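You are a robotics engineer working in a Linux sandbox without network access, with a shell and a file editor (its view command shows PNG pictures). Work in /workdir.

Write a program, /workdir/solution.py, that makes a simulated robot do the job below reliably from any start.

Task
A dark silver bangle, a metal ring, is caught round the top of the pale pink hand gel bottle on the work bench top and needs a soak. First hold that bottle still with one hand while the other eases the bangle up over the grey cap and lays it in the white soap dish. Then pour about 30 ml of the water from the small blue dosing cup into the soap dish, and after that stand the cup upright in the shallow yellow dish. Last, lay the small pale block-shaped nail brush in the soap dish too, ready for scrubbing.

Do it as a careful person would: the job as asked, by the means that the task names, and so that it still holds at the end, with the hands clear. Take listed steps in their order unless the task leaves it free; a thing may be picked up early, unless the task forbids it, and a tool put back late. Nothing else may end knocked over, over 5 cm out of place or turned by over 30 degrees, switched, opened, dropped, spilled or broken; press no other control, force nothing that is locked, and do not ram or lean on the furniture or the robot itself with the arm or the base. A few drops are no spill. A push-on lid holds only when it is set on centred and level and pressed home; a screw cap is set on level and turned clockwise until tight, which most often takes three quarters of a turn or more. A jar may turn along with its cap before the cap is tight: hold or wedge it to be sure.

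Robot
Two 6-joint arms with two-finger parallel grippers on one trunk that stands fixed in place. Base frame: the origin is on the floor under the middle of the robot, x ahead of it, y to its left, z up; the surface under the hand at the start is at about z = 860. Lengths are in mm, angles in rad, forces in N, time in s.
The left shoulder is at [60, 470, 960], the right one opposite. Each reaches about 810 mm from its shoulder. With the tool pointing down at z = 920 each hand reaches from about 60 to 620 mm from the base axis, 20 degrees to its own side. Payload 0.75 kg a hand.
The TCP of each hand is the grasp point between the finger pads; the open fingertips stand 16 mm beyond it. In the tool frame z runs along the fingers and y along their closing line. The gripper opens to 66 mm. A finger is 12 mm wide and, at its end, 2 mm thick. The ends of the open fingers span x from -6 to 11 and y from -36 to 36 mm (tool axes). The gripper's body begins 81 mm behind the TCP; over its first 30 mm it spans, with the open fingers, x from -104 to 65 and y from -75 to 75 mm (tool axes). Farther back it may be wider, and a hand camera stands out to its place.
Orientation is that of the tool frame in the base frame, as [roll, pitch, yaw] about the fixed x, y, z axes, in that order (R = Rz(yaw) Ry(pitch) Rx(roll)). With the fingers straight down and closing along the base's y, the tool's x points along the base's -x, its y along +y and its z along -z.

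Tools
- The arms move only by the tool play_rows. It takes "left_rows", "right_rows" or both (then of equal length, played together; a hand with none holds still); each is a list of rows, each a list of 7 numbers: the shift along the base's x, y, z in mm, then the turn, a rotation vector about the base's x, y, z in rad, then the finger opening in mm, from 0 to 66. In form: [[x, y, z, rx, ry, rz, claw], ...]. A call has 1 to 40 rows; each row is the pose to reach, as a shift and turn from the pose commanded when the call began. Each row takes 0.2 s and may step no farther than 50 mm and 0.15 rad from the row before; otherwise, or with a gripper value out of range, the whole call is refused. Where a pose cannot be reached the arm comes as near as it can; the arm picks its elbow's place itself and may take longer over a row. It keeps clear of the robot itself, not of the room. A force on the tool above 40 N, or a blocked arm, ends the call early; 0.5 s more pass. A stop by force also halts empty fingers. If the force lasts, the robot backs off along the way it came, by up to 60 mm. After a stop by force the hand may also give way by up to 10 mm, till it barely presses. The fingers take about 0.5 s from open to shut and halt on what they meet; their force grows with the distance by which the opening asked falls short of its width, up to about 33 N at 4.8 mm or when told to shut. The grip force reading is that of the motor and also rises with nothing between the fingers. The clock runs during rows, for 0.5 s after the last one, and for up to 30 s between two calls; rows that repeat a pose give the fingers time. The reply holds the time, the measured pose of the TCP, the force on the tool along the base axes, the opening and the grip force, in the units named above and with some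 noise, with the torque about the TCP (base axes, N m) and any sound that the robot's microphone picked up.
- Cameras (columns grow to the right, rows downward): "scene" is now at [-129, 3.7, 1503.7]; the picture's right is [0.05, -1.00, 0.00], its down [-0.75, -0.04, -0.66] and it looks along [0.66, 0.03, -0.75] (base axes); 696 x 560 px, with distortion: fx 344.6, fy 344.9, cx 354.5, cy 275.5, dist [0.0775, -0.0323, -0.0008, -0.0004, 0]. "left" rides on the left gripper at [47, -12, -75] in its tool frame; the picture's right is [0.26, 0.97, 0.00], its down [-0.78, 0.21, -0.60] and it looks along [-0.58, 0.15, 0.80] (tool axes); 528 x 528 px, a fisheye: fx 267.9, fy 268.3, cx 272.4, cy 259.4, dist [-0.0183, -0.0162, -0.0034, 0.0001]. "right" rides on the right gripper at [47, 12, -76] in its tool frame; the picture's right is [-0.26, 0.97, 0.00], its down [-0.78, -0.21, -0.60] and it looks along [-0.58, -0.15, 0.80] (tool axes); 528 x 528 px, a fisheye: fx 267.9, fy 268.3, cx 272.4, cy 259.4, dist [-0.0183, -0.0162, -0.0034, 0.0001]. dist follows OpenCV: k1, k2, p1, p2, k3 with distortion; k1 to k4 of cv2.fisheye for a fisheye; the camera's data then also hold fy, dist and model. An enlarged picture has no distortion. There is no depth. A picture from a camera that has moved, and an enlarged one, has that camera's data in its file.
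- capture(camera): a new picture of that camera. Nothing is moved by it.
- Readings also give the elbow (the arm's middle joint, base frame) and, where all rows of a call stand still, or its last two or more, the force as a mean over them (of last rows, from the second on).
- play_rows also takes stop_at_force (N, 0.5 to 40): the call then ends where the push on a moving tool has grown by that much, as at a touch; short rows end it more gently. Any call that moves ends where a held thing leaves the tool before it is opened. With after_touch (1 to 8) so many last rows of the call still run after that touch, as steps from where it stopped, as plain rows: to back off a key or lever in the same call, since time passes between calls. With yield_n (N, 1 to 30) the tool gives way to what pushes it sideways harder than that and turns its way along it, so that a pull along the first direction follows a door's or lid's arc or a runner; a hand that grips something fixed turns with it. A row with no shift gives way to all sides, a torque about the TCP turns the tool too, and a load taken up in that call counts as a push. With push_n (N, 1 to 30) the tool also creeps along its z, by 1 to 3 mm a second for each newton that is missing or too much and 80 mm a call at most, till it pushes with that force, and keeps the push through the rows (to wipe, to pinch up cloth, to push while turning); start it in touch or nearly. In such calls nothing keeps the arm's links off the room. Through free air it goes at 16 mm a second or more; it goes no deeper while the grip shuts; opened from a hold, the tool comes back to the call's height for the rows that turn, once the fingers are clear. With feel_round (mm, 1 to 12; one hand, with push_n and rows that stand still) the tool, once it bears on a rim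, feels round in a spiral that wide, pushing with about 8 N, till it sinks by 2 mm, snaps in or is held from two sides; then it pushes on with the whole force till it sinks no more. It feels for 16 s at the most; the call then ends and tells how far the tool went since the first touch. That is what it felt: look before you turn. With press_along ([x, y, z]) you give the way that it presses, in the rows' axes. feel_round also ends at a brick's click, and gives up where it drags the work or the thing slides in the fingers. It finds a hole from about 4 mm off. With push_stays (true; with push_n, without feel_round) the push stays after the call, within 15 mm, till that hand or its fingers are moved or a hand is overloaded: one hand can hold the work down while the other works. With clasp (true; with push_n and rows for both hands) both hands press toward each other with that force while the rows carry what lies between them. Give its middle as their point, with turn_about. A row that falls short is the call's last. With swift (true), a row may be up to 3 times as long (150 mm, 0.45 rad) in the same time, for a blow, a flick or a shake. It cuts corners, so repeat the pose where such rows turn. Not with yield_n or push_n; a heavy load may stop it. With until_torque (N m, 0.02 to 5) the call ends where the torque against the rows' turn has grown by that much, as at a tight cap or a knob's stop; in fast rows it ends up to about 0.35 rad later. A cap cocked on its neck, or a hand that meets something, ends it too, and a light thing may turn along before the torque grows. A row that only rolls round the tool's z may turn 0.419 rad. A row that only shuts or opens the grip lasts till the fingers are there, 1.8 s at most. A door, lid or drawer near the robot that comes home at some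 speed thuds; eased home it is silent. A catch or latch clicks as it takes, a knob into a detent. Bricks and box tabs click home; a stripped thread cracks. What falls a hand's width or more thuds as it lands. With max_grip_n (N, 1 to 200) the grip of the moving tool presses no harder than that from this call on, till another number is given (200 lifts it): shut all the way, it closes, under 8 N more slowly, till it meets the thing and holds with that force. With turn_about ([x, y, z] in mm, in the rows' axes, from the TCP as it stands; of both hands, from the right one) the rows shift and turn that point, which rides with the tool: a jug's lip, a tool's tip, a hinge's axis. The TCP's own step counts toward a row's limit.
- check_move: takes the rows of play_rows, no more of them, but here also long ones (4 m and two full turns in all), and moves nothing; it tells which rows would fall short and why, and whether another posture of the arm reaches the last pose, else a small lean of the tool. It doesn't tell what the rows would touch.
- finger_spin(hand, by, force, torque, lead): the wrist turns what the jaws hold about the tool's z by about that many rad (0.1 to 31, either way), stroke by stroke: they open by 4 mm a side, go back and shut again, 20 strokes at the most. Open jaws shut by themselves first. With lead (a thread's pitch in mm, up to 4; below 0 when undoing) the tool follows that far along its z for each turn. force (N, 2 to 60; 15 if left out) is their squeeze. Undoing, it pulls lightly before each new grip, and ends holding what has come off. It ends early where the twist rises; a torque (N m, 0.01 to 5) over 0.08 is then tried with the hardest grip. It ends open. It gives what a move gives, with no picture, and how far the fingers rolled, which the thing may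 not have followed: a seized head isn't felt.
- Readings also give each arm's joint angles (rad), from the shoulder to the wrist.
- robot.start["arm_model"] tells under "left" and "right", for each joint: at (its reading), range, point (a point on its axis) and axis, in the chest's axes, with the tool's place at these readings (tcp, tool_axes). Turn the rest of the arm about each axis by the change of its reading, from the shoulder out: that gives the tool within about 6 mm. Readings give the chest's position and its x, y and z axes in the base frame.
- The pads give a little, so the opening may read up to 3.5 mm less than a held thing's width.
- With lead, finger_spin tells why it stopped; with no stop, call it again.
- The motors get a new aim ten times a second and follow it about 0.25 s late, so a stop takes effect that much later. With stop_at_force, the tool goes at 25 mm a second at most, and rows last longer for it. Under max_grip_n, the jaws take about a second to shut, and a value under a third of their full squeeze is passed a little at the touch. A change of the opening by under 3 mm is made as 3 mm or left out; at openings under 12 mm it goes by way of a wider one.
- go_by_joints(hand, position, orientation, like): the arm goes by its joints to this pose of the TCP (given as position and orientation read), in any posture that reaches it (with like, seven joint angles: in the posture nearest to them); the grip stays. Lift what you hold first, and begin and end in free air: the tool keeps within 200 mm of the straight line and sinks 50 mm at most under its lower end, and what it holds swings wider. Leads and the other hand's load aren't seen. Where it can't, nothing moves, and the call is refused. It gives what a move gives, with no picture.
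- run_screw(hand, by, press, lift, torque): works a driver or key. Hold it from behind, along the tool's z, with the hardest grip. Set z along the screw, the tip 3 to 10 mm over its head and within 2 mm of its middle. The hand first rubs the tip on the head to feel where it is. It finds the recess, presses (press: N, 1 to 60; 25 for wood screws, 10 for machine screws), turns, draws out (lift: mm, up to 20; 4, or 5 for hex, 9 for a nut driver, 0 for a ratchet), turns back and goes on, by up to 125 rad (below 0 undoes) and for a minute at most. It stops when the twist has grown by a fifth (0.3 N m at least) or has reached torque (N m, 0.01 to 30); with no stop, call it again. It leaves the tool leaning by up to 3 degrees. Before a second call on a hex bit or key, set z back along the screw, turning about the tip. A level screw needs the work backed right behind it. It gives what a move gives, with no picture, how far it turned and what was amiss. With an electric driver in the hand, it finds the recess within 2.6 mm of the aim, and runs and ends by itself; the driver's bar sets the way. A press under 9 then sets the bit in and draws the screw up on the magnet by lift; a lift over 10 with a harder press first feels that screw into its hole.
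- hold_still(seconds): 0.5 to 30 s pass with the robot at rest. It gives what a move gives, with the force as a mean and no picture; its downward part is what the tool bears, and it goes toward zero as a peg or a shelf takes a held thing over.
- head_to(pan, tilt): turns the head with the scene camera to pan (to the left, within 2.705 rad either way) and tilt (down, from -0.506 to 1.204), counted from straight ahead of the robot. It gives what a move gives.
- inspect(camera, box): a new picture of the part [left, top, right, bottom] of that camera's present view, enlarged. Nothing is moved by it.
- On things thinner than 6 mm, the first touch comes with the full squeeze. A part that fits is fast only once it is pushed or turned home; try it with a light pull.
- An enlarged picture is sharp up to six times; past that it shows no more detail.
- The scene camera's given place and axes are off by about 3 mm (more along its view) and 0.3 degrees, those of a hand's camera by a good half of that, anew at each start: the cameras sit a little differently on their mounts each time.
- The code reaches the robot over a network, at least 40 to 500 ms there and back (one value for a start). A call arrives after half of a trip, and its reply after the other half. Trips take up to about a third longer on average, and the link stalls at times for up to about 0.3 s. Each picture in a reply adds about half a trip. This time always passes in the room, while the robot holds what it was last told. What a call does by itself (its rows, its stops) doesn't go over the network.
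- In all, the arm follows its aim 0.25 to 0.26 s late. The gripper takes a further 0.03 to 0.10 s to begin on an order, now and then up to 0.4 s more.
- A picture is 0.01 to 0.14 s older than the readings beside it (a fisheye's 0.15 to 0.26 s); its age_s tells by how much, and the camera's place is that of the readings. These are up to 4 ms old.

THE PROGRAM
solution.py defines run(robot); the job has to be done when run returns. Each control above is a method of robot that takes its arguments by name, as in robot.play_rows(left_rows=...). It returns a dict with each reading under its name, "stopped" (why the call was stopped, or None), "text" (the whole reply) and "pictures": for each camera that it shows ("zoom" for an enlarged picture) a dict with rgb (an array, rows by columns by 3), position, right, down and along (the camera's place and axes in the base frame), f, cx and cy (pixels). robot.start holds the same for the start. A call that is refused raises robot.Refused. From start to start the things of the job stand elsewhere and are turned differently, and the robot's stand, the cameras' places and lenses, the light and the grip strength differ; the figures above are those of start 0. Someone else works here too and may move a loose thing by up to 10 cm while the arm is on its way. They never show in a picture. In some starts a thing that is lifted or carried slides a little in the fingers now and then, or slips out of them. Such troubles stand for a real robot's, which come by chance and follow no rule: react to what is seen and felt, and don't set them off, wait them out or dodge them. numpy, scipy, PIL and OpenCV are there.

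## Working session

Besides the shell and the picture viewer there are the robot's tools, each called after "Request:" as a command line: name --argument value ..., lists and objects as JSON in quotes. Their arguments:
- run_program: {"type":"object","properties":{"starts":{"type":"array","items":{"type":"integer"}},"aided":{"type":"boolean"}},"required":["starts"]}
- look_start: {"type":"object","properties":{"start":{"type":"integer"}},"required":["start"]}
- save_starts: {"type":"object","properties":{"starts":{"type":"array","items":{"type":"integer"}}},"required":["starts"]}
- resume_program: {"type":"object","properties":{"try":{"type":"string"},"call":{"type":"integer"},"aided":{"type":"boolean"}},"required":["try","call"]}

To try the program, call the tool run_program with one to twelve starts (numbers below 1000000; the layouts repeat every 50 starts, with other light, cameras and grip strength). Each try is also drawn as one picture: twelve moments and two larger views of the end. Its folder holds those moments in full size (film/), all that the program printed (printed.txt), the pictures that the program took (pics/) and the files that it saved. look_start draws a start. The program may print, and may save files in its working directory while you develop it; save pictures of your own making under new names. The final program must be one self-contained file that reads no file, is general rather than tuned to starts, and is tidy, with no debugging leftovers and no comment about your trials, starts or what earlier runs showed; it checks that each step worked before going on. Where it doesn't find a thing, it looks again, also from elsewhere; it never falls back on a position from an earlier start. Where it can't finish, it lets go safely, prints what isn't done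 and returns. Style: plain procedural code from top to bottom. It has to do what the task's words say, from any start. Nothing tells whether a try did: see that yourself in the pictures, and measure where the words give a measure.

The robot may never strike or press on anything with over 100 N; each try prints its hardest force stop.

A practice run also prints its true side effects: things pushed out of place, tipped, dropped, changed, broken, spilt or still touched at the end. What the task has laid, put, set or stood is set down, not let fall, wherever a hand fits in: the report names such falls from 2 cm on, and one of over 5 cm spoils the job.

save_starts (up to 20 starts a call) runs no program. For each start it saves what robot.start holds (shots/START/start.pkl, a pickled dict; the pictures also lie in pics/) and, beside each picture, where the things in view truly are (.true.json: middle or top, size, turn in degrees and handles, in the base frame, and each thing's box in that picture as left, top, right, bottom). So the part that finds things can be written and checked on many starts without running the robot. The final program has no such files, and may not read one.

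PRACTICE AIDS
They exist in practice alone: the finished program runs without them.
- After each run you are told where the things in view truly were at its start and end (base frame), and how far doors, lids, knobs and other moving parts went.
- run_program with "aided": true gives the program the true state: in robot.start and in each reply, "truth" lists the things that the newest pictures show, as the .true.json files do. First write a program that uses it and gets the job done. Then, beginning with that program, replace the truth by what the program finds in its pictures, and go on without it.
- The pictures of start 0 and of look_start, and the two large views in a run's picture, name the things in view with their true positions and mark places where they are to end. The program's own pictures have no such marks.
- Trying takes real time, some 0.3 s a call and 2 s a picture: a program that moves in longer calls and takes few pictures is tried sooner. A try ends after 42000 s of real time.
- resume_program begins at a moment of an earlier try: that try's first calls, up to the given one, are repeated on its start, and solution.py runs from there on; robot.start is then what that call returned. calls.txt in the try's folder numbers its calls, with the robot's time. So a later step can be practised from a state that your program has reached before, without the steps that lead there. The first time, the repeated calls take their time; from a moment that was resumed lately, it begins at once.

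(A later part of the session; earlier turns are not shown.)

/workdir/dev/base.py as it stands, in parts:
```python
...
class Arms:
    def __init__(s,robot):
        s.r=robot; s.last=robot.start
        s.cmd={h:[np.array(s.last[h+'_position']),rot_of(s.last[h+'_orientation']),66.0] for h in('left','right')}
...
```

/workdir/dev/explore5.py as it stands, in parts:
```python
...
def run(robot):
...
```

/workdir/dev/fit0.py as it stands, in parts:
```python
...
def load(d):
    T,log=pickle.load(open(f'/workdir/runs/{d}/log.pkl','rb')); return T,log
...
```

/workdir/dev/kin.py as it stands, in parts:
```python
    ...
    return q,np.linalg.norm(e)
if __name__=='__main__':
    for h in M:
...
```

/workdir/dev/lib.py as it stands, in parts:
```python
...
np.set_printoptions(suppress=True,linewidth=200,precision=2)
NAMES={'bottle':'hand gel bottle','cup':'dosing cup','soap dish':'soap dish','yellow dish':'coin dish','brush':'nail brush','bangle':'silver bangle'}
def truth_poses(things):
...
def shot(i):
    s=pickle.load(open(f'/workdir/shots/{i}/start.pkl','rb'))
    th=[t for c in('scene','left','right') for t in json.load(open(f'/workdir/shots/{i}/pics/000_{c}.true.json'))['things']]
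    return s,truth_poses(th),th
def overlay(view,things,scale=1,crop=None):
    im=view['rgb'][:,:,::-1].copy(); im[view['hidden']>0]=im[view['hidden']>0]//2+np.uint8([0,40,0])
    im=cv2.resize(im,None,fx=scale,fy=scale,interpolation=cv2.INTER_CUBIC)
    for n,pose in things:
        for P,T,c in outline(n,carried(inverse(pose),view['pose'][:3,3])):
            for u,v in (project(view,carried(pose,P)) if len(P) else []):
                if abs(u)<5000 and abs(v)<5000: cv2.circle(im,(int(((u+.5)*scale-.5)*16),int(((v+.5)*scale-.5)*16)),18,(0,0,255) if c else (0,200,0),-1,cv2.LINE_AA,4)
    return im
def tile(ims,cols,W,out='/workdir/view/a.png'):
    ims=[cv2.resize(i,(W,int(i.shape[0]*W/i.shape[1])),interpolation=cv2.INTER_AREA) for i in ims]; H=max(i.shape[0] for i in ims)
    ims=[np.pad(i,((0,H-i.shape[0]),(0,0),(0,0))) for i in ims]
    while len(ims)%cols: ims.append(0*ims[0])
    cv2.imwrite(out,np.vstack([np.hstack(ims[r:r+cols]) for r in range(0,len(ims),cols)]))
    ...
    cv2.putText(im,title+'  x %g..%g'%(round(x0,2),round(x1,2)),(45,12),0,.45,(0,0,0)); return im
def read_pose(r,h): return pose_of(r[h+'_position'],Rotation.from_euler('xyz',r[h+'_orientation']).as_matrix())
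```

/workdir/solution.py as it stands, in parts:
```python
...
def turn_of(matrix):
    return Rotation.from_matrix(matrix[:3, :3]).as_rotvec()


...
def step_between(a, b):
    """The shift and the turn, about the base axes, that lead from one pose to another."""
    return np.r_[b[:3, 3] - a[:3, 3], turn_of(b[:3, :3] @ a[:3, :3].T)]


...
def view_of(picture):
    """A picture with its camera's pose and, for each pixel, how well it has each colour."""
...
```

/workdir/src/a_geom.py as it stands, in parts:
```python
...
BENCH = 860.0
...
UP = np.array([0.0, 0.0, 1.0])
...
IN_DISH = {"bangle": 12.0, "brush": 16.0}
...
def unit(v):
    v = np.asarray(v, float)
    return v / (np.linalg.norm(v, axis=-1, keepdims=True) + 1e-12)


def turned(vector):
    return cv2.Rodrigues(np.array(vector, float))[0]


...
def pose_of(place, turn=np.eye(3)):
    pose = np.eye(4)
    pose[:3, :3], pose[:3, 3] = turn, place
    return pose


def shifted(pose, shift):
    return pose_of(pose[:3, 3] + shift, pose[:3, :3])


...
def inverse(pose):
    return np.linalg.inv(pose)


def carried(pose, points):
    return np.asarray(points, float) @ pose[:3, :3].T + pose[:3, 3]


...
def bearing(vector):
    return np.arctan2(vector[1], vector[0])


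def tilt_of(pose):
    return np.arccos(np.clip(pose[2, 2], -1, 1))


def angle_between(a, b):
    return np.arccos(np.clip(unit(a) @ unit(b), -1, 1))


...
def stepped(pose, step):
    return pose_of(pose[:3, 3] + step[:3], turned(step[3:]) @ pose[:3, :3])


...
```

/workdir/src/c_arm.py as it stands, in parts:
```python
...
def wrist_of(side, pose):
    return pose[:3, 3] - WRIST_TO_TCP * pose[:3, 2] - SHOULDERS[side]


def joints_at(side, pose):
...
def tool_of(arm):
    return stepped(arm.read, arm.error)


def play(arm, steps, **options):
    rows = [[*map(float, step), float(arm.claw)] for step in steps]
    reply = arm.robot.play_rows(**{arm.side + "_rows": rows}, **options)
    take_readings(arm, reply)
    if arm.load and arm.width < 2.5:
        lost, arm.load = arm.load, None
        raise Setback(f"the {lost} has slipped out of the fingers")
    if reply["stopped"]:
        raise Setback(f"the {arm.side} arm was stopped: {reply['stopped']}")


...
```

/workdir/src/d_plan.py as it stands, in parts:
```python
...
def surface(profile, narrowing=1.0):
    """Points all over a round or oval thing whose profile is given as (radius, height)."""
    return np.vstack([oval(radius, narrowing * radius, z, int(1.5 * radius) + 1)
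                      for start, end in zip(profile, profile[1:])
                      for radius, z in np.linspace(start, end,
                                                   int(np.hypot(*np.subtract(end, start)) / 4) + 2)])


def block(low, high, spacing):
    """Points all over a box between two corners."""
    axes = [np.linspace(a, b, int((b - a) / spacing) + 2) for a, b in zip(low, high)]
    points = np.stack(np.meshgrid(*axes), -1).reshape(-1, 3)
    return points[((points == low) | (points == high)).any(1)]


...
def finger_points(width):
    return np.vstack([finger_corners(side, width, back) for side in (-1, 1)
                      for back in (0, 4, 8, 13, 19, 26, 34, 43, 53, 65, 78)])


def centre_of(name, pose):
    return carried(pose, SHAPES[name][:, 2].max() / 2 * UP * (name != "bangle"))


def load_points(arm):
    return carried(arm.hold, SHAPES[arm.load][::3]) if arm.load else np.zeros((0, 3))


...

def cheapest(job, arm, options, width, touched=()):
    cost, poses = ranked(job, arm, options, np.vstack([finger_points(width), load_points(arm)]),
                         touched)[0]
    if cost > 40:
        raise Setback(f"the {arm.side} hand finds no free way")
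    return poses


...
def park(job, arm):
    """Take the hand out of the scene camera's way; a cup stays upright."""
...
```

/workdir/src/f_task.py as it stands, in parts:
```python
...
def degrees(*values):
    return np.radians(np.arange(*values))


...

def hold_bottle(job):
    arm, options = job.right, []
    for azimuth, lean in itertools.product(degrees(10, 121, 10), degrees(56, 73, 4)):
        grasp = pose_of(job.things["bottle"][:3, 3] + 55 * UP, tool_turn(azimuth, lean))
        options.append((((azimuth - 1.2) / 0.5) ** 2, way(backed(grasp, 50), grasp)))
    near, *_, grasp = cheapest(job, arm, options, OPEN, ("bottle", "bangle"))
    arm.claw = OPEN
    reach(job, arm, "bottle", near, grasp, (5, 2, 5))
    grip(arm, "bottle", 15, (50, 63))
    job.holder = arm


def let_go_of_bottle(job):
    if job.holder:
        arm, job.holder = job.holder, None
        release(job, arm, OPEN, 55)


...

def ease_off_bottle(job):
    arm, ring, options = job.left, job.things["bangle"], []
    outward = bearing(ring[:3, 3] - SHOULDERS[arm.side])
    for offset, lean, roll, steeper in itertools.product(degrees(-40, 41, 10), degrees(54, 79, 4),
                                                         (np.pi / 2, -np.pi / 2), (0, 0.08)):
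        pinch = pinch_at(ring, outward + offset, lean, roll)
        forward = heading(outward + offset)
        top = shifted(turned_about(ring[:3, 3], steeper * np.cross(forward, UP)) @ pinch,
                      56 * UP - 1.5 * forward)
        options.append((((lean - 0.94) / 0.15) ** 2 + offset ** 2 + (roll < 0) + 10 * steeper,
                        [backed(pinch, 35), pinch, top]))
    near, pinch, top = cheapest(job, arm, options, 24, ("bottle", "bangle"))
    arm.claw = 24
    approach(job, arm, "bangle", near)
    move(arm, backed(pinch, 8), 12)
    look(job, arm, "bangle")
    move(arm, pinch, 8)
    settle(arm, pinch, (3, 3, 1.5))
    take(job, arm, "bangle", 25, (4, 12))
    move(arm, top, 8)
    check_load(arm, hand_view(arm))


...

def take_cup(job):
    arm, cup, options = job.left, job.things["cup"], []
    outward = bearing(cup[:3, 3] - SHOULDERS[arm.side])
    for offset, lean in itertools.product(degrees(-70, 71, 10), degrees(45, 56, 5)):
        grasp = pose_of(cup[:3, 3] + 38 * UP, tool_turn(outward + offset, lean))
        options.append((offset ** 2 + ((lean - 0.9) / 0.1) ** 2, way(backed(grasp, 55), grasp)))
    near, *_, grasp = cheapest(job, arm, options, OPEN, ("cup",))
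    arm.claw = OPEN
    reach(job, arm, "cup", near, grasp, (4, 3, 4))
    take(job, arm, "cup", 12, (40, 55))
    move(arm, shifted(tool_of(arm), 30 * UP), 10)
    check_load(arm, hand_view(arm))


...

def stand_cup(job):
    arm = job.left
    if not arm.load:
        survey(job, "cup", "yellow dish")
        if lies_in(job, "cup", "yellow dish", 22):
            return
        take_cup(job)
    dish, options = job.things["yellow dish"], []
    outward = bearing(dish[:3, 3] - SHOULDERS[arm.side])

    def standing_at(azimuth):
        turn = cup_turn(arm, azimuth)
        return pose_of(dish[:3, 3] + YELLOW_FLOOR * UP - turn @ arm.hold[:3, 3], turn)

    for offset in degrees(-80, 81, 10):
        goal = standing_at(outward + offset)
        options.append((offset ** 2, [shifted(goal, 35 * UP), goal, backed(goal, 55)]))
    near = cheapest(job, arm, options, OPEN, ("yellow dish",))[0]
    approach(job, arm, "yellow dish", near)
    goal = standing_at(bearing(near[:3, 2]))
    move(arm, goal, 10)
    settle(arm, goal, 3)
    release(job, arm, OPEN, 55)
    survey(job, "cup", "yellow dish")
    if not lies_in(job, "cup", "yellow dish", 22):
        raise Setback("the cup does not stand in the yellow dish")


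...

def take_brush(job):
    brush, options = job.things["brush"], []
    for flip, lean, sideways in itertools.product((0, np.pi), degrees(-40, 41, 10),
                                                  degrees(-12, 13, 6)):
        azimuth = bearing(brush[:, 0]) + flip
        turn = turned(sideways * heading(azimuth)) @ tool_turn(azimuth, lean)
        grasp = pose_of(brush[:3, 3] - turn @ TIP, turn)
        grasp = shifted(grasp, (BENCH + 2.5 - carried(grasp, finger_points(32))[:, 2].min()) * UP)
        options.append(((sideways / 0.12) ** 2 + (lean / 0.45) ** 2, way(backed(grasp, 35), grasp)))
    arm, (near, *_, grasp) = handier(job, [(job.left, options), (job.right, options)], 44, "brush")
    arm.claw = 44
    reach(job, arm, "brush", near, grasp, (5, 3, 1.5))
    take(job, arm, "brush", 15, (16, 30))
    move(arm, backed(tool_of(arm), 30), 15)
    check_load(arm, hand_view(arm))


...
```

```bash
cd /workdir && cat > dev/mock.py <<'E'
import sys; sys.path.insert(0,'/workdir/dev')
import lib, collections
from lib import *
L=pickle.load(open('/workdir/dev/layouts.pkl','rb'))
def clutter_pts(th):
    pts={}
    for t in th:
        if 'size' not in t or t['name'] in NAMES.values() or t['name'].endswith(' cap') or t['centre'][2]<850 or t['centre'][2]>1050: continue
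        s=np.array(t['size'])/2
        if t['name']=='measuring jug':
            c=np.array(t['centre']); h=np.array(t['handles'][0]); d=unit((h-c)*[1,1,0])
            p=np.vstack([surface([(60,0),(60,145)])+[c[0],c[1],860]]+[np.linspace(c*[1,1,0]+r*d+890*UP,c*[1,1,0]+r*d+995*UP,12) for r in(70,80,90)])
        else: p=carried(pose_of(t['centre'],turned(np.radians(t['yaw'])*UP)),block(-s,s,10))
        pts[t['name'],tuple(t['centre'])]=p
    return np.vstack(list(pts.values()))
class Refused(Exception): pass
def trial(i,verbose=False,change=None):
    P,th=L[i]; P={k:v.copy() for k,v in P.items()}
    if change: change(P)
    st=pickle.load(open(f'/workdir/shots/{i}/start.pkl','rb')); cl=cKDTree(clutter_pts(th))
    tool={h:read_pose(st,h) for h in('left','right')}; width={'left':66,'right':66}; S=SimpleNamespace(t=0,job=None,notes=[],worst=collections.defaultdict(lambda:(1e9,'')))
    def phase():
        f=sys._getframe(); n=[]
        while f: n.append(f.f_code.co_name); f=f.f_back
        return '/'.join(x for x in n[::-1] if x not in('<module>','trial','run','managed','move','play','play_rows','phase','low','<lambda>','main','mapstar','worker','_bootstrap','_launch','__init__','_Popen','start','_repopulate_pool_static','_repopulate_pool','Pool','pick','cheapest'))
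    def low(key,v):
        if v<S.worst[key][0]: S.worst[key]=(v,phase())
    def play_rows(left_rows=None,right_rows=None,max_grip_n=None):
        h='left' if left_rows else 'right'; rows=np.array(left_rows or right_rows); arm=getattr(S.job,h); base=tool[h]
        d=np.diff(np.vstack([np.zeros(6),rows[:,:6]]),axis=0)
        assert len(rows)<=40 and np.linalg.norm(d[:,:3],axis=1).max()<=50 and np.linalg.norm(d[:,3:],axis=1).max()<=0.15
        S.t+=0.2*len(rows)+0.8; o='right' if h=='left' else 'left'
        trees={n:cKDTree(carried(p,SHAPES[n])) for n,p in S.job.things.items()}; ot=cKDTree(carried(tool[o],np.vstack([HAND,finger_points(width[o])])))
        q0=joints_at(h,base)
        for r in rows:
            p=stepped(base,r[:6]); q=joints_at(h,p); body=carried(p,HAND); fing=carried(p,np.vstack([finger_points(max(width[h],0)),load_points(arm)]))
            low('-reach',-np.linalg.norm(wrist_of(h,p))); low('bend',np.degrees(q[4])); low('-bend',-np.degrees(q[4])); low('-dq',-np.degrees(abs(q-q0).max())); q0=q
            low('-twist',-np.degrees(abs(q[[3,5]]).max()))
            low('bench',body[:,2].min()-BENCH); low('clutter',cl.query(np.vstack([body,fing]),distance_upper_bound=80)[0].min()); low('hands',ot.query(np.vstack([body,fing]),distance_upper_bound=80)[0].min())
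            for n,t in trees.items():
                low('body',t.query(body,distance_upper_bound=60)[0].min())
                ph=phase(); ok=(n in('bottle','bangle') and any(k in ph for k in('hold_bottle','ease_off','let_go_of'))) or (n in('soap dish','bangle','brush') and 'lay_in' in ph) or (n=='cup' and('take_cup' in ph or 'stand_cup/release' in ph)) or (n=='yellow dish' and 'stand_cup' in ph) or(n=='brush' and 'take_brush' in ph) or (n=='soap dish' and 'pour' in ph) or 'pick_up' in ph
                if not ok: low('ends',t.query(fing,distance_upper_bound=60)[0].min())
            if arm.load=='cup' and phase().split('/')[-1]!='pour': low('-cuptilt',-np.degrees(tilt_of(p@arm.hold)))
        tool[h]=p; arm.slack=np.zeros(6)
        if rows[-1,6]==0:
            if not arm.load and S.job.holder is not arm:
                n=min(trees,key=lambda n:np.linalg.norm(centre_of(n,S.job.things[n])-p[:3,3])+(0 if n!='soap dish' else 100)); width[h]={'bottle':57,'bangle':7,'cup':47,'brush':22}[n]
        else: width[h]=rows[-1,6]
        r={'stopped':None,h+'_width':width[h],h+'_position':p[:3,3],h+'_orientation':Rotation.from_matrix(p[:3,:3]).as_euler('xyz')}
        return r
    robot=SimpleNamespace(start=st,play_rows=play_rows,head_to=lambda **k:None,Refused=Refused)
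    def survey(job,*needed):
        S.job=job
        if not job.things: job.things.update(P); job.filled=job.water=44.3
        for arm in(job.left,job.right):
            if arm is not job.holder: lib.park(job,arm)
        job.clutter=cl
        for n in('bangle','brush'):
            if n in job.things and n in job.lifted and n not in job.laid:
                S.notes.append('%s drop %.0f tilt %.0f'%(n,job.things[n][2,3]-BENCH-IN_DISH[n],np.degrees(tilt_of(job.things[n])))); job.laid.add(n)
                job.things[n]=shifted(job.things['soap dish'],IN_DISH[n]*UP)
    lib.survey=survey; lib.friction_at=lambda *a:np.zeros(6)
    def look(job,arm,name):
        S.t+=0.9; s=carried(inverse(tool_of(arm)@arm.eye),centre_of(name,job.things[name])); low('-offaxis',-np.degrees(angle_between(s,UP)))
    lib.look=look; lib.check_load=lambda *a:None; lib.hand_view=lambda a:None; lib.zoom_on=lambda *a:None; lib.scene_view=lambda *a:None
    lib.fit=lambda *a:(np.eye(4),1); lib.water_seen=lambda *a:14.3
    def ranked_(job,arm,options,ends,touched=(),count=1):
        r=RANKED(job,arm,options,ends,touched,count); c,poses=r[0]; ph=phase().replace('/ranked_','')
        if 'handier' not in ph: 
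            if -c<S.worst['-cost'][0]: S.worst['-cost']=(-c,ph)
        if verbose:
            p=poses[-1]; print('   %-60s %s cost %.1f az %.0f lean %.0f at %s'%(ph,arm.side[0],c,np.degrees(bearing(p[:,2])),np.degrees(np.arccos(-p[2,2])),(p[:3,3]-BENCH*UP).round(0)),'q',np.degrees(joints_at(arm.side,p)).round(0))
        return r
    lib.ranked=ranked_; out=[]; lib.print=lambda *a:out.append(' '.join(map(str,a)))
    lib.run(robot)
    return i,S.t,S.notes,dict(S.worst),out
RANKED=lib.ranked
LIM={'-reach':-596,'bend':12,'-bend':-122,'-dq':-35,'-twist':-170,'bench':16,'clutter':18,'hands':20,'body':11,'ends':9,'-cuptilt':-24,'-cost':-12,'-offaxis':-56}
def show(r,all=False):
    i,t,notes,w,out=r; print(i,'t %.0f'%t,*notes,*[o for o in out if not o.startswith('Done')],*['\n      %s %.0f %s'%(k,*v) for k,v in w.items() if all or v[0]<LIM[k]])
if __name__=='__main__':
    if len(sys.argv)==2: show(trial(int(sys.argv[1]),True),True)
    else:
        from multiprocessing import Pool
        for r in Pool(2).imap(trial,list(map(int,sys.argv[1:])) or range(50)): show(r)
E
time OMP_NUM_THREADS=1 python dev/mock.py 0
```

```text
   soak_bangle/hold_bottle                                      r cost 1.2 az 70 lean 68 at [ 440. -150.   55.] q [ -25.   20.  121. -112.   45.  141.]
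   soak_bangle/hold_bottle/reach/approach/lookout               r cost 0.8 az 70 lean 68 at [ 424. -194.   74.] q [ -19.   13.  127. -106.   49.  138.]
   soak_bangle/ease_off_bottle                                  l cost 0.0 az -68 lean 54 at [ 422. -115.  158.] q [  55.   38.   57.   20.   33. -115.]
   soak_bangle/ease_off_bottle/approach/lookout                 l cost 0.3 az -68 lean 54 at [412. -90. 122.] q [  54.   33.   72.   29.   24. -125.]
   soak_bangle/lay_in_soap_dish/rise                            l cost 0.3 az -68 lean 54 at [406. -89. 200.] q [  55.   29.   63.   19.   36. -114.]
   soak_bangle/lay_in_soap_dish/laying                          l cost 5.3 az -37 lean 24 at [373.  53.  48.] q [ 56.  22.  92. -11.  43. -65.]
   soak_bangle/lay_in_soap_dish/approach/lookout                l cost 0.3 az -37 lean 24 at [373.  53. 100.] q [ 56.  19.  87.  -9.  52. -67.]
   soak_bangle/lay_in_soap_dish/laying                          l cost 4.5 az -37 lean 24 at [373.  53.  48.] q [ 56.  22.  92. -11.  43. -65.]
   soak_bangle/survey/park/rise                                 l cost 0.0 az -37 lean 24 at [357.  65. 200.] q [ 57.  13.  77.  -8.  68. -69.]
   soak_bangle/survey/park/rise                                 r cost 0.0 az 70 lean 68 at [ 423. -198.  200.] q [-18.  -3. 118. -83.  47. 105.]
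   pour_water/take_cup                                          l cost 1.0 az -57 lean 50 at [464. 169.  38.] q [  28.   17.  116.   88.   21. -107.]
   pour_water/take_cup/reach/approach/lookout                   l cost 1.6 az -57 lean 50 at [441. 204.  73.] q [ 25.   7. 122.  78.  24. -98.]
   pour_water/pour/pouring                                      l cost 0.2 az -32 lean 50 at [420.  57. 102.] q [ 55.  16. 103. -52.  22. -22.]
   pour_water/pour/approach/rise                                l cost 0.0 az -57 lean 50 at [464. 169. 200.] q [ 28.   2. 101.  38.  36. -51.]
   pour_water/pour/approach/lookout                             l cost 0.7 az -32 lean 50 at [420.  57. 102.] q [ 55.  16. 103. -52.  22.  65.]
   pour_water/pour/pouring                                      l cost 0.2 az -32 lean 50 at [420.  57. 102.] q [ 55.  16. 103. -52.  22. -22.]
   pour_water/measure_held_water/rise                           l cost 0.0 az -32 lean 50 at [420.  57. 200.] q [ 55.   9.  92. -31.  35.  41.]
   stand_cup                                                    l cost 0.1 az -66 lean 50 at [314. 227.  76.] q [  28.  -12.  144.   81.   28. -107.]
   stand_cup/approach/lookout                                   l cost 0.6 az -66 lean 50 at [331. 188.  76.] q [  34.   -6.  138.   84.   24. -105.]
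   stand_cup/survey/park/rise                                   l cost 0.0 az -66 lean 50 at [314. 227. 200.] q [ 28. -25. 128.  44.  43. -62.]
   lay_brush/take_brush/handier                                 l cost 2.5 az -9 lean 12 at [319. -63.  20.] q [ 67.  51.  44. -10.  79. -89.]
   lay_brush/take_brush/handier                                 r cost 0.0 az 22 lean 0 at [328. -61.  18.] q [-57.  32.  79.   0.  69. -35.]
   lay_brush/take_brush/reach/approach/lookout                  r cost 0.4 az 22 lean 0 at [328. -61.  53.] q [-57.  30.  76.   0.  75. -35.]
   lay_brush/lay_in_soap_dish/rise                              r cost 0.3 az -68 lean 0 at [312. -86. 200.] q [-57.  21.  61.   0.  98. -35.]
   lay_brush/lay_in_soap_dish/laying                            r cost 3.0 az 72 lean 16 at [394.  39.  37.] q [-55.  46.  51.  -5.  68. -72.]
   lay_brush/lay_in_soap_dish/approach/lookout                  r cost 1.5 az 72 lean 16 at [394.  39.  77.] q [-55.  45.  44.  -5.  75. -73.]
   lay_brush/lay_in_soap_dish/laying                            r cost 2.2 az 72 lean 16 at [394.  39.  37.] q [-55.  46.  51.  -5.  68. -72.]
   lay_brush/survey/park/rise                                   r cost 0.8 az 72 lean 16 at [357. -24. 200.] q [-55.  26.  54.  -5.  84. -73.]
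0 t 175 bangle drop 12 tilt 30 brush drop 4 tilt 16 
      -reach -581 lay_brush/lay_in_soap_dish/approach 
      bend 15 pour_water/measure_held_water/travel 
      -bend -107 soak_bangle/survey/park/travel 
      -dq -16 pour_water/pour/approach/travel 
      -twist -141 soak_bangle/hold_bottle/reach 
      bench 22 soak_bangle/hold_bottle/reach 
      clutter 34 pour_water/take_cup/reach 
      hands 14 soak_bangle/ease_off_bottle 
      body 19 soak_bangle/hold_bottle/reach 
      ends 20 soak_bangle/survey/park/rise 
      -cost -5 soak_bangle/lay_in_soap_dish/laying 
      -offaxis -52 pour_water/pour/approach/look 
      -cuptilt -21 pour_water/measure_held_water/travel
real	0m3.071s
user	0m2.988s
sys	0m0.043s
```

```bash
cd /workdir && sed -i "s/'hands':20/'hands':12/" dev/mock.py && time OMP_NUM_THREADS=1 python dev/mock.py 2>&1 | cut -c1-150
```

```text
0 t 175 bangle drop 12 tilt 30 brush drop 4 tilt 16
1 t 176 bangle drop 14 tilt 34 brush drop 7 tilt 32
2 t 177 bangle drop 13 tilt 33 brush drop 11 tilt 33
3 t 195 bangle drop 14 tilt 34 brush drop 4 tilt 15
4 t 176 bangle drop 14 tilt 34 brush drop 5 tilt 24
5 t 182 bangle drop 12 tilt 30 brush drop 2 tilt 6
6 t 176 bangle drop 19 tilt 47 brush drop 5 tilt 24 
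      clutter 17 soak_bangle/lay_in_soap_dish/release 
      -cost -13 soak_bangle/lay_in_soap_dish/laying
7 t 188 bangle drop 14 tilt 35 brush drop 2 tilt 4
8 t 174 bangle drop 12 tilt 30 brush drop 23 tilt 55 
      -cost -12 lay_brush/lay_in_soap_dish/laying
9 t 175 bangle drop 14 tilt 34 brush drop 2 tilt 8
10 t 173 bangle drop 12 tilt 30 brush drop 2 tilt 0
11 t 173 bangle drop 12 tilt 30 brush drop 1 tilt 2
12 t 179 bangle drop 12 tilt 30 brush drop 8 tilt 16
13 t 180 bangle drop 16 tilt 37 brush drop 2 tilt 8
14 t 177 bangle drop 14 tilt 34 brush drop 3 tilt 7 
      body 1 lay_brush/take_brush/reach/approach 
      -cost -16 lay_brush/take_brush/reach/approach/lookout
15 t 178 bangle drop 14 tilt 34 brush drop 4 tilt 16
16 t 175 bangle drop 14 tilt 34 brush drop 7 tilt 32
17 t 182 bangle drop 13 tilt 30 brush drop 4 tilt 14
18 t 183 bangle drop 14 tilt 34 brush drop 3 tilt 12
19 t 177 bangle drop 16 tilt 37 brush drop 7 tilt 16
20 t 174 bangle drop 12 tilt 30 brush drop 1 tilt 2
21 t 179 bangle drop 14 tilt 34 brush drop 5 tilt 8 
      body 9 lay_brush/lay_in_soap_dish/release
22 t 173 bangle drop 14 tilt 35 brush drop 2 tilt 8
23 t 178 bangle drop 19 tilt 47 brush drop 4 tilt 16 
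      -cost -13 soak_bangle/lay_in_soap_dish/laying
24 t 181 bangle drop 12 tilt 30 brush drop 4 tilt 16
25 t 176 bangle drop 12 tilt 30 brush drop 7 tilt 32
26 t 175 bangle drop 12 tilt 30 brush drop 1 tilt 2
27 t 177 bangle drop 12 tilt 30 brush drop 5 tilt 24
28 t 182 bangle drop 12 tilt 30 brush drop 5 tilt 24 
      body 10 lay_brush/lay_in_soap_dish/release
29 t 184 bangle drop 12 tilt 30 brush drop 3 tilt 12
30 t 178 bangle drop 12 tilt 30 brush drop 0 tilt 0
31 t 174 bangle drop 14 tilt 35 brush drop 2 tilt 8 
      ends 1 lay_brush/take_brush/reach 
      -cost -12 lay_brush/take_brush/reach/approach/lookout
32 t 180 bangle drop 12 tilt 30 brush drop 3 tilt 12
33 t 177 bangle drop 14 tilt 35 brush drop 3 tilt 12
34 t 178 bangle drop 12 tilt 30 brush drop 5 tilt 24
35 t 182 bangle drop 14 tilt 34 brush drop 4 tilt 16
36 t 186 bangle drop 12 tilt 30 brush drop 0 tilt 0
37 t 176 bangle drop 19 tilt 47 brush drop 4 tilt 8
38 t 185 bangle drop 13 tilt 33 brush drop 6 tilt 21
39 t 174 bangle drop 14 tilt 34 brush drop 3 tilt 6
40 t 176 bangle drop 14 tilt 30 brush drop 5 tilt 14 
      body 1 lay_brush/take_brush 
      -cost -14 lay_brush/take_brush/reach/approach/lookout
41 t 185 bangle drop 12 tilt 30 brush drop 4 tilt 9
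42 t 178 bangle drop 12 tilt 30 brush drop 5 tilt 24
43 t 173 bangle drop 12 tilt 30 brush drop 2 tilt 8
44 t 182 bangle drop 12 tilt 30 brush drop 3 tilt 12
45 t 180 bangle drop 12 tilt 30 brush drop 2 tilt 8
46 t 179 bangle drop 12 tilt 30 brush drop 2 tilt 5
47 t 175 bangle drop 12 tilt 30 brush drop 9 tilt 20
48 t 176 bangle drop 14 tilt 35 brush drop 0 tilt 0
49 t 172 bangle drop 12 tilt 30 brush drop 2 tilt 8
real	1m4.464s
user	2m4.311s
sys	0m0.764s
```

```bash
cd /workdir && cat > dev/z_rec.py <<'E'


# ======================= development recorder (not part of the final program)
import sys, pickle, time, traceback
REC = SimpleNamespace(lines=[], fits=[], t=0.0, calls=0, truth=[], job=None)
np.set_printoptions(suppress=True, linewidth=200, precision=1)
def _phase():
    f = sys._getframe(); n = []
    while f and f.f_code.co_name != 'managed': n.append(f.f_code.co_name); f = f.f_back
    return '/'.join(x for x in n[::-1] if not x.startswith(('_', '<')) and x not in ('approach', 'reach', 'play', 'move'))
def _note(*a): REC.lines.append('%5.1f #%d ' % (REC.t, REC.calls) + ' '.join(map(str, a)))
def _wrap():
    g = globals(); o = {k: g[k] for k in ('fit', 'look', 'move', 'set_claw', 'water_seen', 'check_load', 'ranked', 'run', 'survey')}
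    def _fit(view, things, spread, search=0):
        m, s = o['fit'](view, things, spread, search); c = centre_of(*things[0])
        _note('FIT', len(REC.fits), _phase(), things[0][0], 'match %.2f' % s, 'd', carried(m, c) - c, 'rot', np.degrees(turn_of(m)), 'search %d' % search)
        pic = {k: v for k, v in view.items() if k in ('position', 'right', 'down', 'along', 'f', 'fy', 'cx', 'cy', 'dist', 'model', 'pose')}
        REC.fits.append(dict(pic=pic, rgb=view['rgb'], hidden=view['hidden'].copy(), things=list(things), spread=spread, search=search, motion=m, match=s, phase=_phase(), t=REC.t))
        return m, s
    def _look(job, arm, name):
        o['look'](job, arm, name); _note('   err', arm.side[0], arm.error[:3], np.degrees(arm.error[3:]))
    def _move(arm, goal, speed=30.0, rest=1):
        o['move'](arm, goal, speed, rest); t = tool_of(arm)
        _note('move', _phase(), arm.side[0], 'to', goal[:3, 3] - BENCH * UP, 'miss(tool)', carried(inverse(goal), t[:3, 3]), '%.1fdeg' % np.degrees(np.linalg.norm(step_between(goal, t)[3:])), 'w %.1f' % arm.width, 'F', REC.force)
    def _set_claw(arm, opening, force=None):
        o['set_claw'](arm, opening, force); _note('CLAW', _phase(), arm.side[0], '%.1f' % opening, force, '-> %.1f' % arm.width, 'grip', REC.grip)
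    def _water_seen(view, cup):
        w = o['water_seen'](view, cup); _note('WATER %.1f' % w, 'tilt %.1f' % np.degrees(tilt_of(cup))); return w
    def _ranked(job, arm, options, ends, touched=(), count=1):
        r = o['ranked'](job, arm, options, ends, touched, count); p = r[0][1][-1]
        _note('plan', _phase(), arm.side[0], 'cost %.1f az %.0f lean %.0f' % (r[0][0], np.degrees(bearing(p[:, 2])), np.degrees(np.arccos(-p[2, 2])))); return r
    def _survey(job, *needed):
        REC.job = job; s = o['survey'](job, *needed)
        _note('THINGS', {n: (p[:3, 3] - BENCH * UP).round().astype(int).tolist() for n, p in job.things.items()})
        if not job.holder: REC.clutter = job.clutter.data.astype(np.int16)
        return s
    class _Robot:
        def __init__(self, robot): self.robot, self.start, self.Refused = robot, robot.start, robot.Refused
        def __getattr__(self, name):
            def _call(**k):
                r = getattr(self.robot, name)(**k); REC.calls += 1; REC.t = r.get('time', REC.t)
                for h in ('left', 'right'):
                    if h + '_rows' in k: REC.force, REC.grip = np.array(r[h + '_contact_force']), r[h + '_grip_force']
                if r.get('stopped'): _note('STOPPED', r['stopped'])
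                for line in r.get('text', '').splitlines():
                    if any(w in line.lower() for w in ('sound', 'heard', 'thud', 'click', 'short')): _note('TEXT', line[:200])
                if r.get('truth'): REC.truth.append((REC.t, REC.calls, r['truth']))
                return r
            return _call
    def _print(*a): _note('PRINT', *a); __import__('builtins').print('%.0f' % REC.t, *a)
    def _run(robot):
        try: o['run'](_Robot(robot))
        except Exception: _print(traceback.format_exc())
        finally:
            open('log.txt', 'w').write('\n'.join(REC.lines) + '\n')
            for f in REC.fits: f['rgb'] = cv2.imencode('.png', f['rgb'], [cv2.IMWRITE_PNG_COMPRESSION, 1])[1]; f['hidden'] = cv2.imencode('.png', f['hidden'])[1]
            pickle.dump(dict(fits=REC.fits, truth=REC.truth, clutter=getattr(REC, 'clutter', None)), open('rec.pkl', 'wb'))
    g.update(fit=_fit, look=_look, move=_move, set_claw=_set_claw, water_seen=_water_seen, ranked=_ranked, run=_run, survey=_survey, print=_print)
_wrap()
E
cat > dev/build.sh <<'E'
#!/bin/bash
cd /workdir; cat src/[a-y]_*.py > solution.py; [ "$1" = rec ] && cat dev/z_rec.py >> solution.py; python -m py_compile solution.py && wc -l solution.py; rm -rf __pycache__
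E
cat > dev/fits.py <<'E'
# usage: fits.py run [indices or substring...] -> montage of recorded fits
import sys; sys.path.insert(0,'/workdir/dev')
from lib import *
def load(run):
    R=pickle.load(open(f'/workdir/runs/{run}/rec.pkl','rb')); return R
def view_from(f):
    v=view_of({**f['pic'],'rgb':cv2.imdecode(f['rgb'],1)}); v['pose']=f['pic']['pose']; v['hidden']=cv2.imdecode(f['hidden'],0); return v
def drawn(f,label=''):
    v=view_from(f); v['hidden']=v['hidden']*0 if 'raw' in label else v['hidden']
    im=overlay(v,[(n,f['motion']@p) for n,p in f['things']])
    if im.shape[1]>600: im=np.ascontiguousarray(im[:,68:628])
    cv2.putText(im,'%s %s %.2f'%(label,f['things'][0][0],f['match']),(5,22),0,.75,(255,0,255),2); return im
if __name__=='__main__':
    ims=[]
    for run in sys.argv[1].split(','):
        F=load(run)['fits']
        for k,f in enumerate(F):
            if any((a.isdigit() and int(a)==k) or (not a.isdigit() and a in f['phase']+':'+f['things'][0][0]) for a in sys.argv[2:]): ims.append(drawn(f,run.split('start')[1]+'/%d'%k))
    cols=min(len(ims),4 if len(ims)<=12 else 5); tile(ims,cols,min(528,1700//cols))
E
chmod +x dev/build.sh; dev/build.sh rec
```

```text
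1414 solution.py
```

Request:
run_program --starts '[0,1,2,13]' --aided true

```text
start 0: the program ran to its end; ended at 221 s after 115 calls; force stops 0; side effects: none; picture: runs/010_start0/film.png
truly, at the start (base frame, mm): hand gel bottle middle [440.0, -150.0, 926.0], turned 90.0 degrees; silver bangle middle [440.0, -150.0, 955.0], turned 90.0 degrees; soap dish top [391.0, 39.0, 865.0], turned -10.0 degrees; dosing cup middle [464.0, 169.0, 888.0], turned -3.0 degrees; soap dish middle [391.0, 39.0, 883.0], turned -10.0 degrees; coin dish top [331.0, 188.0, 863.0], turned -151.0 degrees; nail brush middle [325.0, -62.0, 866.0], turned -158.0 degrees; hand gel bottle cap middle [440.0, -150.0, 988.0], turned 90.0 degrees; coin dish middle [331.0, 188.0, 870.0], turned -151.0 degrees; measuring jug middle [600.0, 100.0, 932.0], turned -170.0 degrees; folded glasses middle [560.0, 290.0, 881.0], turned -98.0 degrees; rechargeable battery middle [570.0, -120.0, 885.0], turned 90.0 degrees; rechargeable battery middle [570.0, -220.0, 885.0], turned 90.0 degrees; rechargeable battery middle [550.0, -270.0, 885.0], turned 90.0 degrees; gum shield middle [663.0, 206.0, 867.0], turned 110.0 degrees; rechargeable battery middle [570.0, -320.0, 885.0], turned 90.0 degrees
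truly, at the end (base frame, mm): hand gel bottle middle [442.0, -149.0, 927.0], turned 90.0 degrees; silver bangle middle [392.0, 39.0, 872.0], turned 113.0 degrees; soap dish top [391.0, 39.0, 865.0], turned -10.0 degrees; dosing cup middle [333.0, 189.0, 892.0], turned -14.0 degrees; soap dish middle [391.0, 39.0, 883.0], turned -10.0 degrees; coin dish top [332.0, 186.0, 863.0], turned -151.0 degrees; nail brush middle [393.0, 42.0, 882.0], turned 118.0 degrees; alarm test button middle [603.0, -412.0, 937.0], slid to -0.0 (shut 0.0, open 3.0); refill pot middle [580.0, -560.0, 900.0], turned 90.0 degrees; hand gel bottle cap middle [442.0, -149.0, 989.0], turned 90.0 degrees; alarm battery cover middle [657.0, -488.0, 965.0], turned to 165.0 degrees (shut 0.0, open 165.0); carbon monoxide alarm middle [602.0, -430.0, 899.0], turned -100.0 degrees; travel pot middle [560.0, -645.0, 892.0], turned 90.0 degrees; coin dish middle [332.0, 186.0, 870.0], turned -151.0 degrees; folded glasses middle [560.0, 290.0, 881.0], turned -98.0 degrees; rechargeable battery middle [570.0, -320.0, 885.0], turned 90.0 degrees
truly, parts that move: alarm test button slides from 0 (shut) to 3 (open) mm: -0 at the start, -0 to -0 on the way, -0 at the end; alarm battery cover turns from 0 (shut) to 165 (open) degrees: 165 at the start, 165 to 165 on the way, 165 at the end; tester probe arm turns from 0 (shut) to 105 (open) degrees: 100 at the start, 100 to 100 on the way, 100 at the end; dental drawer slides from 0 (shut) to 350 (open) mm: 0 at the start, 0 to 0 on the way, 0 at the end; ultrasonic start button slides from 0 (shut) to 3 (open) mm: -0 at the start, -0 to -0 on the way, -0 at the end
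219 Done, with 30 ml poured.

start 1: the program ran to its end; ended at 418 s after 191 calls; force stops 0; side effects: none; picture: runs/010_start1/film.png
truly, at the start (base frame, mm): hand gel bottle middle [490.0, -150.0, 926.0], turned 90.0 degrees; silver bangle middle [490.0, -150.0, 955.0], turned 90.0 degrees; soap dish top [490.0, 20.0, 865.0], turned 90.0 degrees; dosing cup middle [465.0, 212.0, 888.0], turned -172.0 degrees; soap dish middle [490.0, 20.0, 883.0], turned 90.0 degrees; coin dish top [366.0, 61.0, 863.0], turned 174.0 degrees; nail brush middle [348.0, -123.0, 866.0], turned 25.0 degrees; coin dish middle [366.0, 61.0, 870.0], turned 174.0 degrees; hand gel bottle cap middle [490.0, -150.0, 988.0], turned 90.0 degrees; rechargeable battery middle [600.0, -170.0, 885.0], turned 90.0 degrees; measuring jug middle [650.0, 100.0, 932.0], turned -170.0 degrees; folded glasses middle [610.0, 290.0, 881.0], turned -98.0 degrees; rechargeable battery middle [620.0, -120.0, 885.0], turned 90.0 degrees
truly, at the end (base frame, mm): hand gel bottle middle [495.0, -148.0, 927.0], turned 89.0 degrees; soap dish top [482.0, 15.0, 865.0], turned 89.0 degrees; dosing cup middle [356.0, 75.0, 892.0], turned 180.0 degrees; soap dish middle [482.0, 15.0, 883.0], turned 89.0 degrees; coin dish top [353.0, 72.0, 863.0], turned 173.0 degrees; nail brush middle [485.0, 22.0, 882.0], turned -26.0 degrees; hand gel bottle cap middle [495.0, -148.0, 989.0], turned 89.0 degrees; alarm test button middle [653.0, -412.0, 937.0], slid to -0.0 (shut 0.0, open 3.0); refill pot middle [630.0, -560.0, 900.0], turned 90.0 degrees
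truly, parts that move: alarm test button slides from 0 (shut) to 3 (open) mm: -0 at the start, -0 to -0 on the way, -0 at the end; alarm battery cover turns from 0 (shut) to 165 (open) degrees: 165 at the start, 165 to 165 on the way, 165 at the end; dental drawer slides from 0 (shut) to 350 (open) mm: 0 at the start, 0 to 0 on the way, 0 at the end; tester contact slides from 0 (shut) to 2 (open) mm: -0 at the start, -0 to -0 on the way, -0 at the end; ultrasonic start button slides from 0 (shut) to 3 (open) mm: -0 at the start, -0 to -0 on the way, -0 at the end; pegs drawer slides from 0 (shut) to 350 (open) mm: 0 at the start, 0 to 0 on the way, 0 at the end; ultrasonic cleaner lid turns from 0 (shut) to 105 (open) degrees: -0 at the start, -0 to -0 on the way, -0 at the end
252 Setback: too little water has come out of the cup
415 Done, with 28 ml poured.

start 2: the program ran to its end; ended at 306 s after 162 calls; force stops 0; side effects: none; picture: runs/010_start2/film.png
truly, at the start (base frame, mm): hand gel bottle middle [440.0, -200.0, 926.0], turned 90.0 degrees; silver bangle middle [440.0, -200.0, 955.0], turned 90.0 degrees; soap dish top [444.0, 87.0, 865.0], turned 88.0 degrees; dosing cup middle [329.0, 177.0, 888.0], turned -158.0 degrees; soap dish middle [444.0, 87.0, 883.0], turned 88.0 degrees; coin dish top [291.0, 14.0, 863.0], turned 135.0 degrees; nail brush middle [326.0, -247.0, 866.0], turned -92.0 degrees; hand gel bottle cap middle [440.0, -200.0, 988.0], turned 90.0 degrees; coin dish middle [291.0, 14.0, 870.0], turned 135.0 degrees; rechargeable battery middle [550.0, -220.0, 885.0], turned 90.0 degrees; rechargeable battery middle [570.0, -170.0, 885.0], turned 90.0 degrees; rechargeable battery middle [570.0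, -270.0, 885.0], turned 90.0 degrees; rechargeable battery middle [550.0, -320.0, 885.0], turned 90.0 degrees; measuring jug middle [600.0, 50.0, 932.0], turned -170.0 degrees; folded glasses middle [560.0, 240.0, 881.0], turned -98.0 degrees; rechargeable battery middle [570.0, -370.0, 885.0], turned 90.0 degrees
truly, at the end (base frame, mm): hand gel bottle middle [442.0, -199.0, 927.0], turned 90.0 degrees; soap dish top [444.0, 87.0, 865.0], turned 88.0 degrees; dosing cup middle [290.0, 13.0, 892.0], turned -174.0 degrees; soap dish middle [444.0, 87.0, 883.0], turned 88.0 degrees; coin dish top [291.0, 14.0, 863.0], turned 135.0 degrees; nail brush middle [445.0, 100.0, 877.0], turned -92.0 degrees; hand gel bottle cap middle [442.0, -199.0, 989.0], turned 90.0 degrees; alarm test button middle [603.0, -462.0, 937.0], slid to -0.0 (shut 0.0, open 3.0); rechargeable battery middle [570.0, -370.0, 885.0], turned 90.0 degrees; carbon monoxide alarm middle [601.0, -481.0, 899.0], turned -100.0 degrees; rechargeable battery middle [550.0, -320.0, 885.0], turned 90.0 degrees; refill pot middle [580.0, -610.0, 900.0], turned 90.0 degrees; alarm battery cover middle [657.0, -539.0, 965.0], turned to 165.0 degrees (shut 0.0, open 165.0); travel pot middle [560.0, -695.0, 892.0], turned 90.0 degrees; folded glasses middle [560.0, 240.0, 881.0], turned -98.0 degrees; rechargeable battery middle [570.0, -270.0, 885.0], turned 90.0 degrees
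truly, parts that move: alarm test button slides from 0 (shut) to 3 (open) mm: -0 at the start, -0 to -0 on the way, -0 at the end; alarm battery cover turns from 0 (shut) to 165 (open) degrees: 165 at the start, 165 to 165 on the way, 165 at the end; tester contact slides from 0 (shut) to 2 (open) mm: -0 at the start, -0 to -0 on the way, -0 at the end; dental drawer slides from 0 (shut) to 350 (open) mm: 0 at the start, 0 to 0 on the way, 0 at the end; pegs drawer slides from 0 (shut) to 350 (open) mm: 0 at the start, 0 to 0 on the way, 0 at the end; ultrasonic start button slides from 0 (shut) to 3 (open) mm: -0 at the start, -0 to -0 on the way, -0 at the end; alarm battery contact slides from 0 (shut) to 2 (open) mm: -0 at the start, -0 to -0 on the way, -0 at the end
226 Setback: too little water has come out of the cup
306 Done, with 28 ml poured.

start 13: the program ran to its end; ended at 353 s after 166 calls; force stops 1, the hardest at 40 N; side effects: spilled 4 ml or g; something was spilt; picture: runs/010_start13/film.png
truly, at the start (base frame, mm): hand gel bottle middle [490.0, -200.0, 926.0], turned 90.0 degrees; silver bangle middle [490.0, -200.0, 955.0], turned 90.0 degrees; soap dish top [488.0, -82.0, 865.0], turned -91.0 degrees; dosing cup middle [462.0, 237.0, 888.0], turned 122.0 degrees; soap dish middle [488.0, -82.0, 883.0], turned -91.0 degrees; coin dish top [332.0, -12.0, 863.0], turned 176.0 degrees; nail brush middle [369.0, -109.0, 866.0], turned 134.0 degrees; hand gel bottle cap middle [490.0, -200.0, 988.0], turned 90.0 degrees; coin dish middle [332.0, -12.0, 870.0], turned 176.0 degrees; rechargeable battery middle [600.0, -220.0, 885.0], turned 90.0 degrees; rechargeable battery middle [620.0, -170.0, 885.0],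 turned 90.0 degrees; rechargeable battery middle [620.0, -270.0, 885.0], turned 90.0 degrees; rechargeable battery middle [600.0, -320.0, 885.0], turned 90.0 degrees; folded glasses middle [610.0, 240.0, 881.0], turned -98.0 degrees; measuring jug middle [650.0, 50.0, 932.0], turned -170.0 degrees; rechargeable battery middle [620.0, -370.0, 885.0], turned 90.0 degrees
truly, at the end (base frame, mm): hand gel bottle middle [493.0, -199.0, 927.0], turned 90.0 degrees; soap dish top [487.0, -80.0, 865.0], turned -92.0 degrees; dosing cup middle [334.0, -12.0, 892.0], turned 134.0 degrees; soap dish middle [487.0, -80.0, 883.0], turned -92.0 degrees; coin dish top [332.0, -12.0, 863.0], turned 176.0 degrees; nail brush middle [485.0, -80.0, 883.0], turned 149.0 degrees; hand gel bottle cap middle [493.0, -199.0, 989.0], turned 90.0 degrees; alarm test button middle [653.0, -462.0, 937.0], slid to -0.0 (shut 0.0, open 3.0); rechargeable battery middle [620.0, -370.0, 885.0], turned 90.0 degrees; rechargeable battery middle [600.0, -320.0, 885.0], turned 90.0 degrees; carbon monoxide alarm middle [651.0, -481.0, 899.0], turned -100.0 degrees; refill pot middle [630.0, -610.0, 900.0], turned 90.0 degrees
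truly, parts that move: alarm test button slides from 0 (shut) to 3 (open) mm: -0 at the start, -0 to -0 on the way, -0 at the end; dental drawer slides from 0 (shut) to 350 (open) mm: 0 at the start, 0 to 0 on the way, 0 at the end; tester contact slides from 0 (shut) to 2 (open) mm: -0 at the start, -0 to -0 on the way, -0 at the end; ultrasonic start button slides from 0 (shut) to 3 (open) mm: -0 at the start, -0 to -0 on the way, -0 at the end; pegs drawer slides from 0 (shut) to 350 (open) mm: 0 at the start, 0 to 0 on the way, 0 at the end
118 Setback: the left arm was stopped: stopped in row 4 (left hand): the force on the tool passed its limit at 40 N (the readings are from after the stop); the commanded pose is now the measured one
271 Setback: too little water has come out of the cup
352 Done, with 29 ml poured.
```

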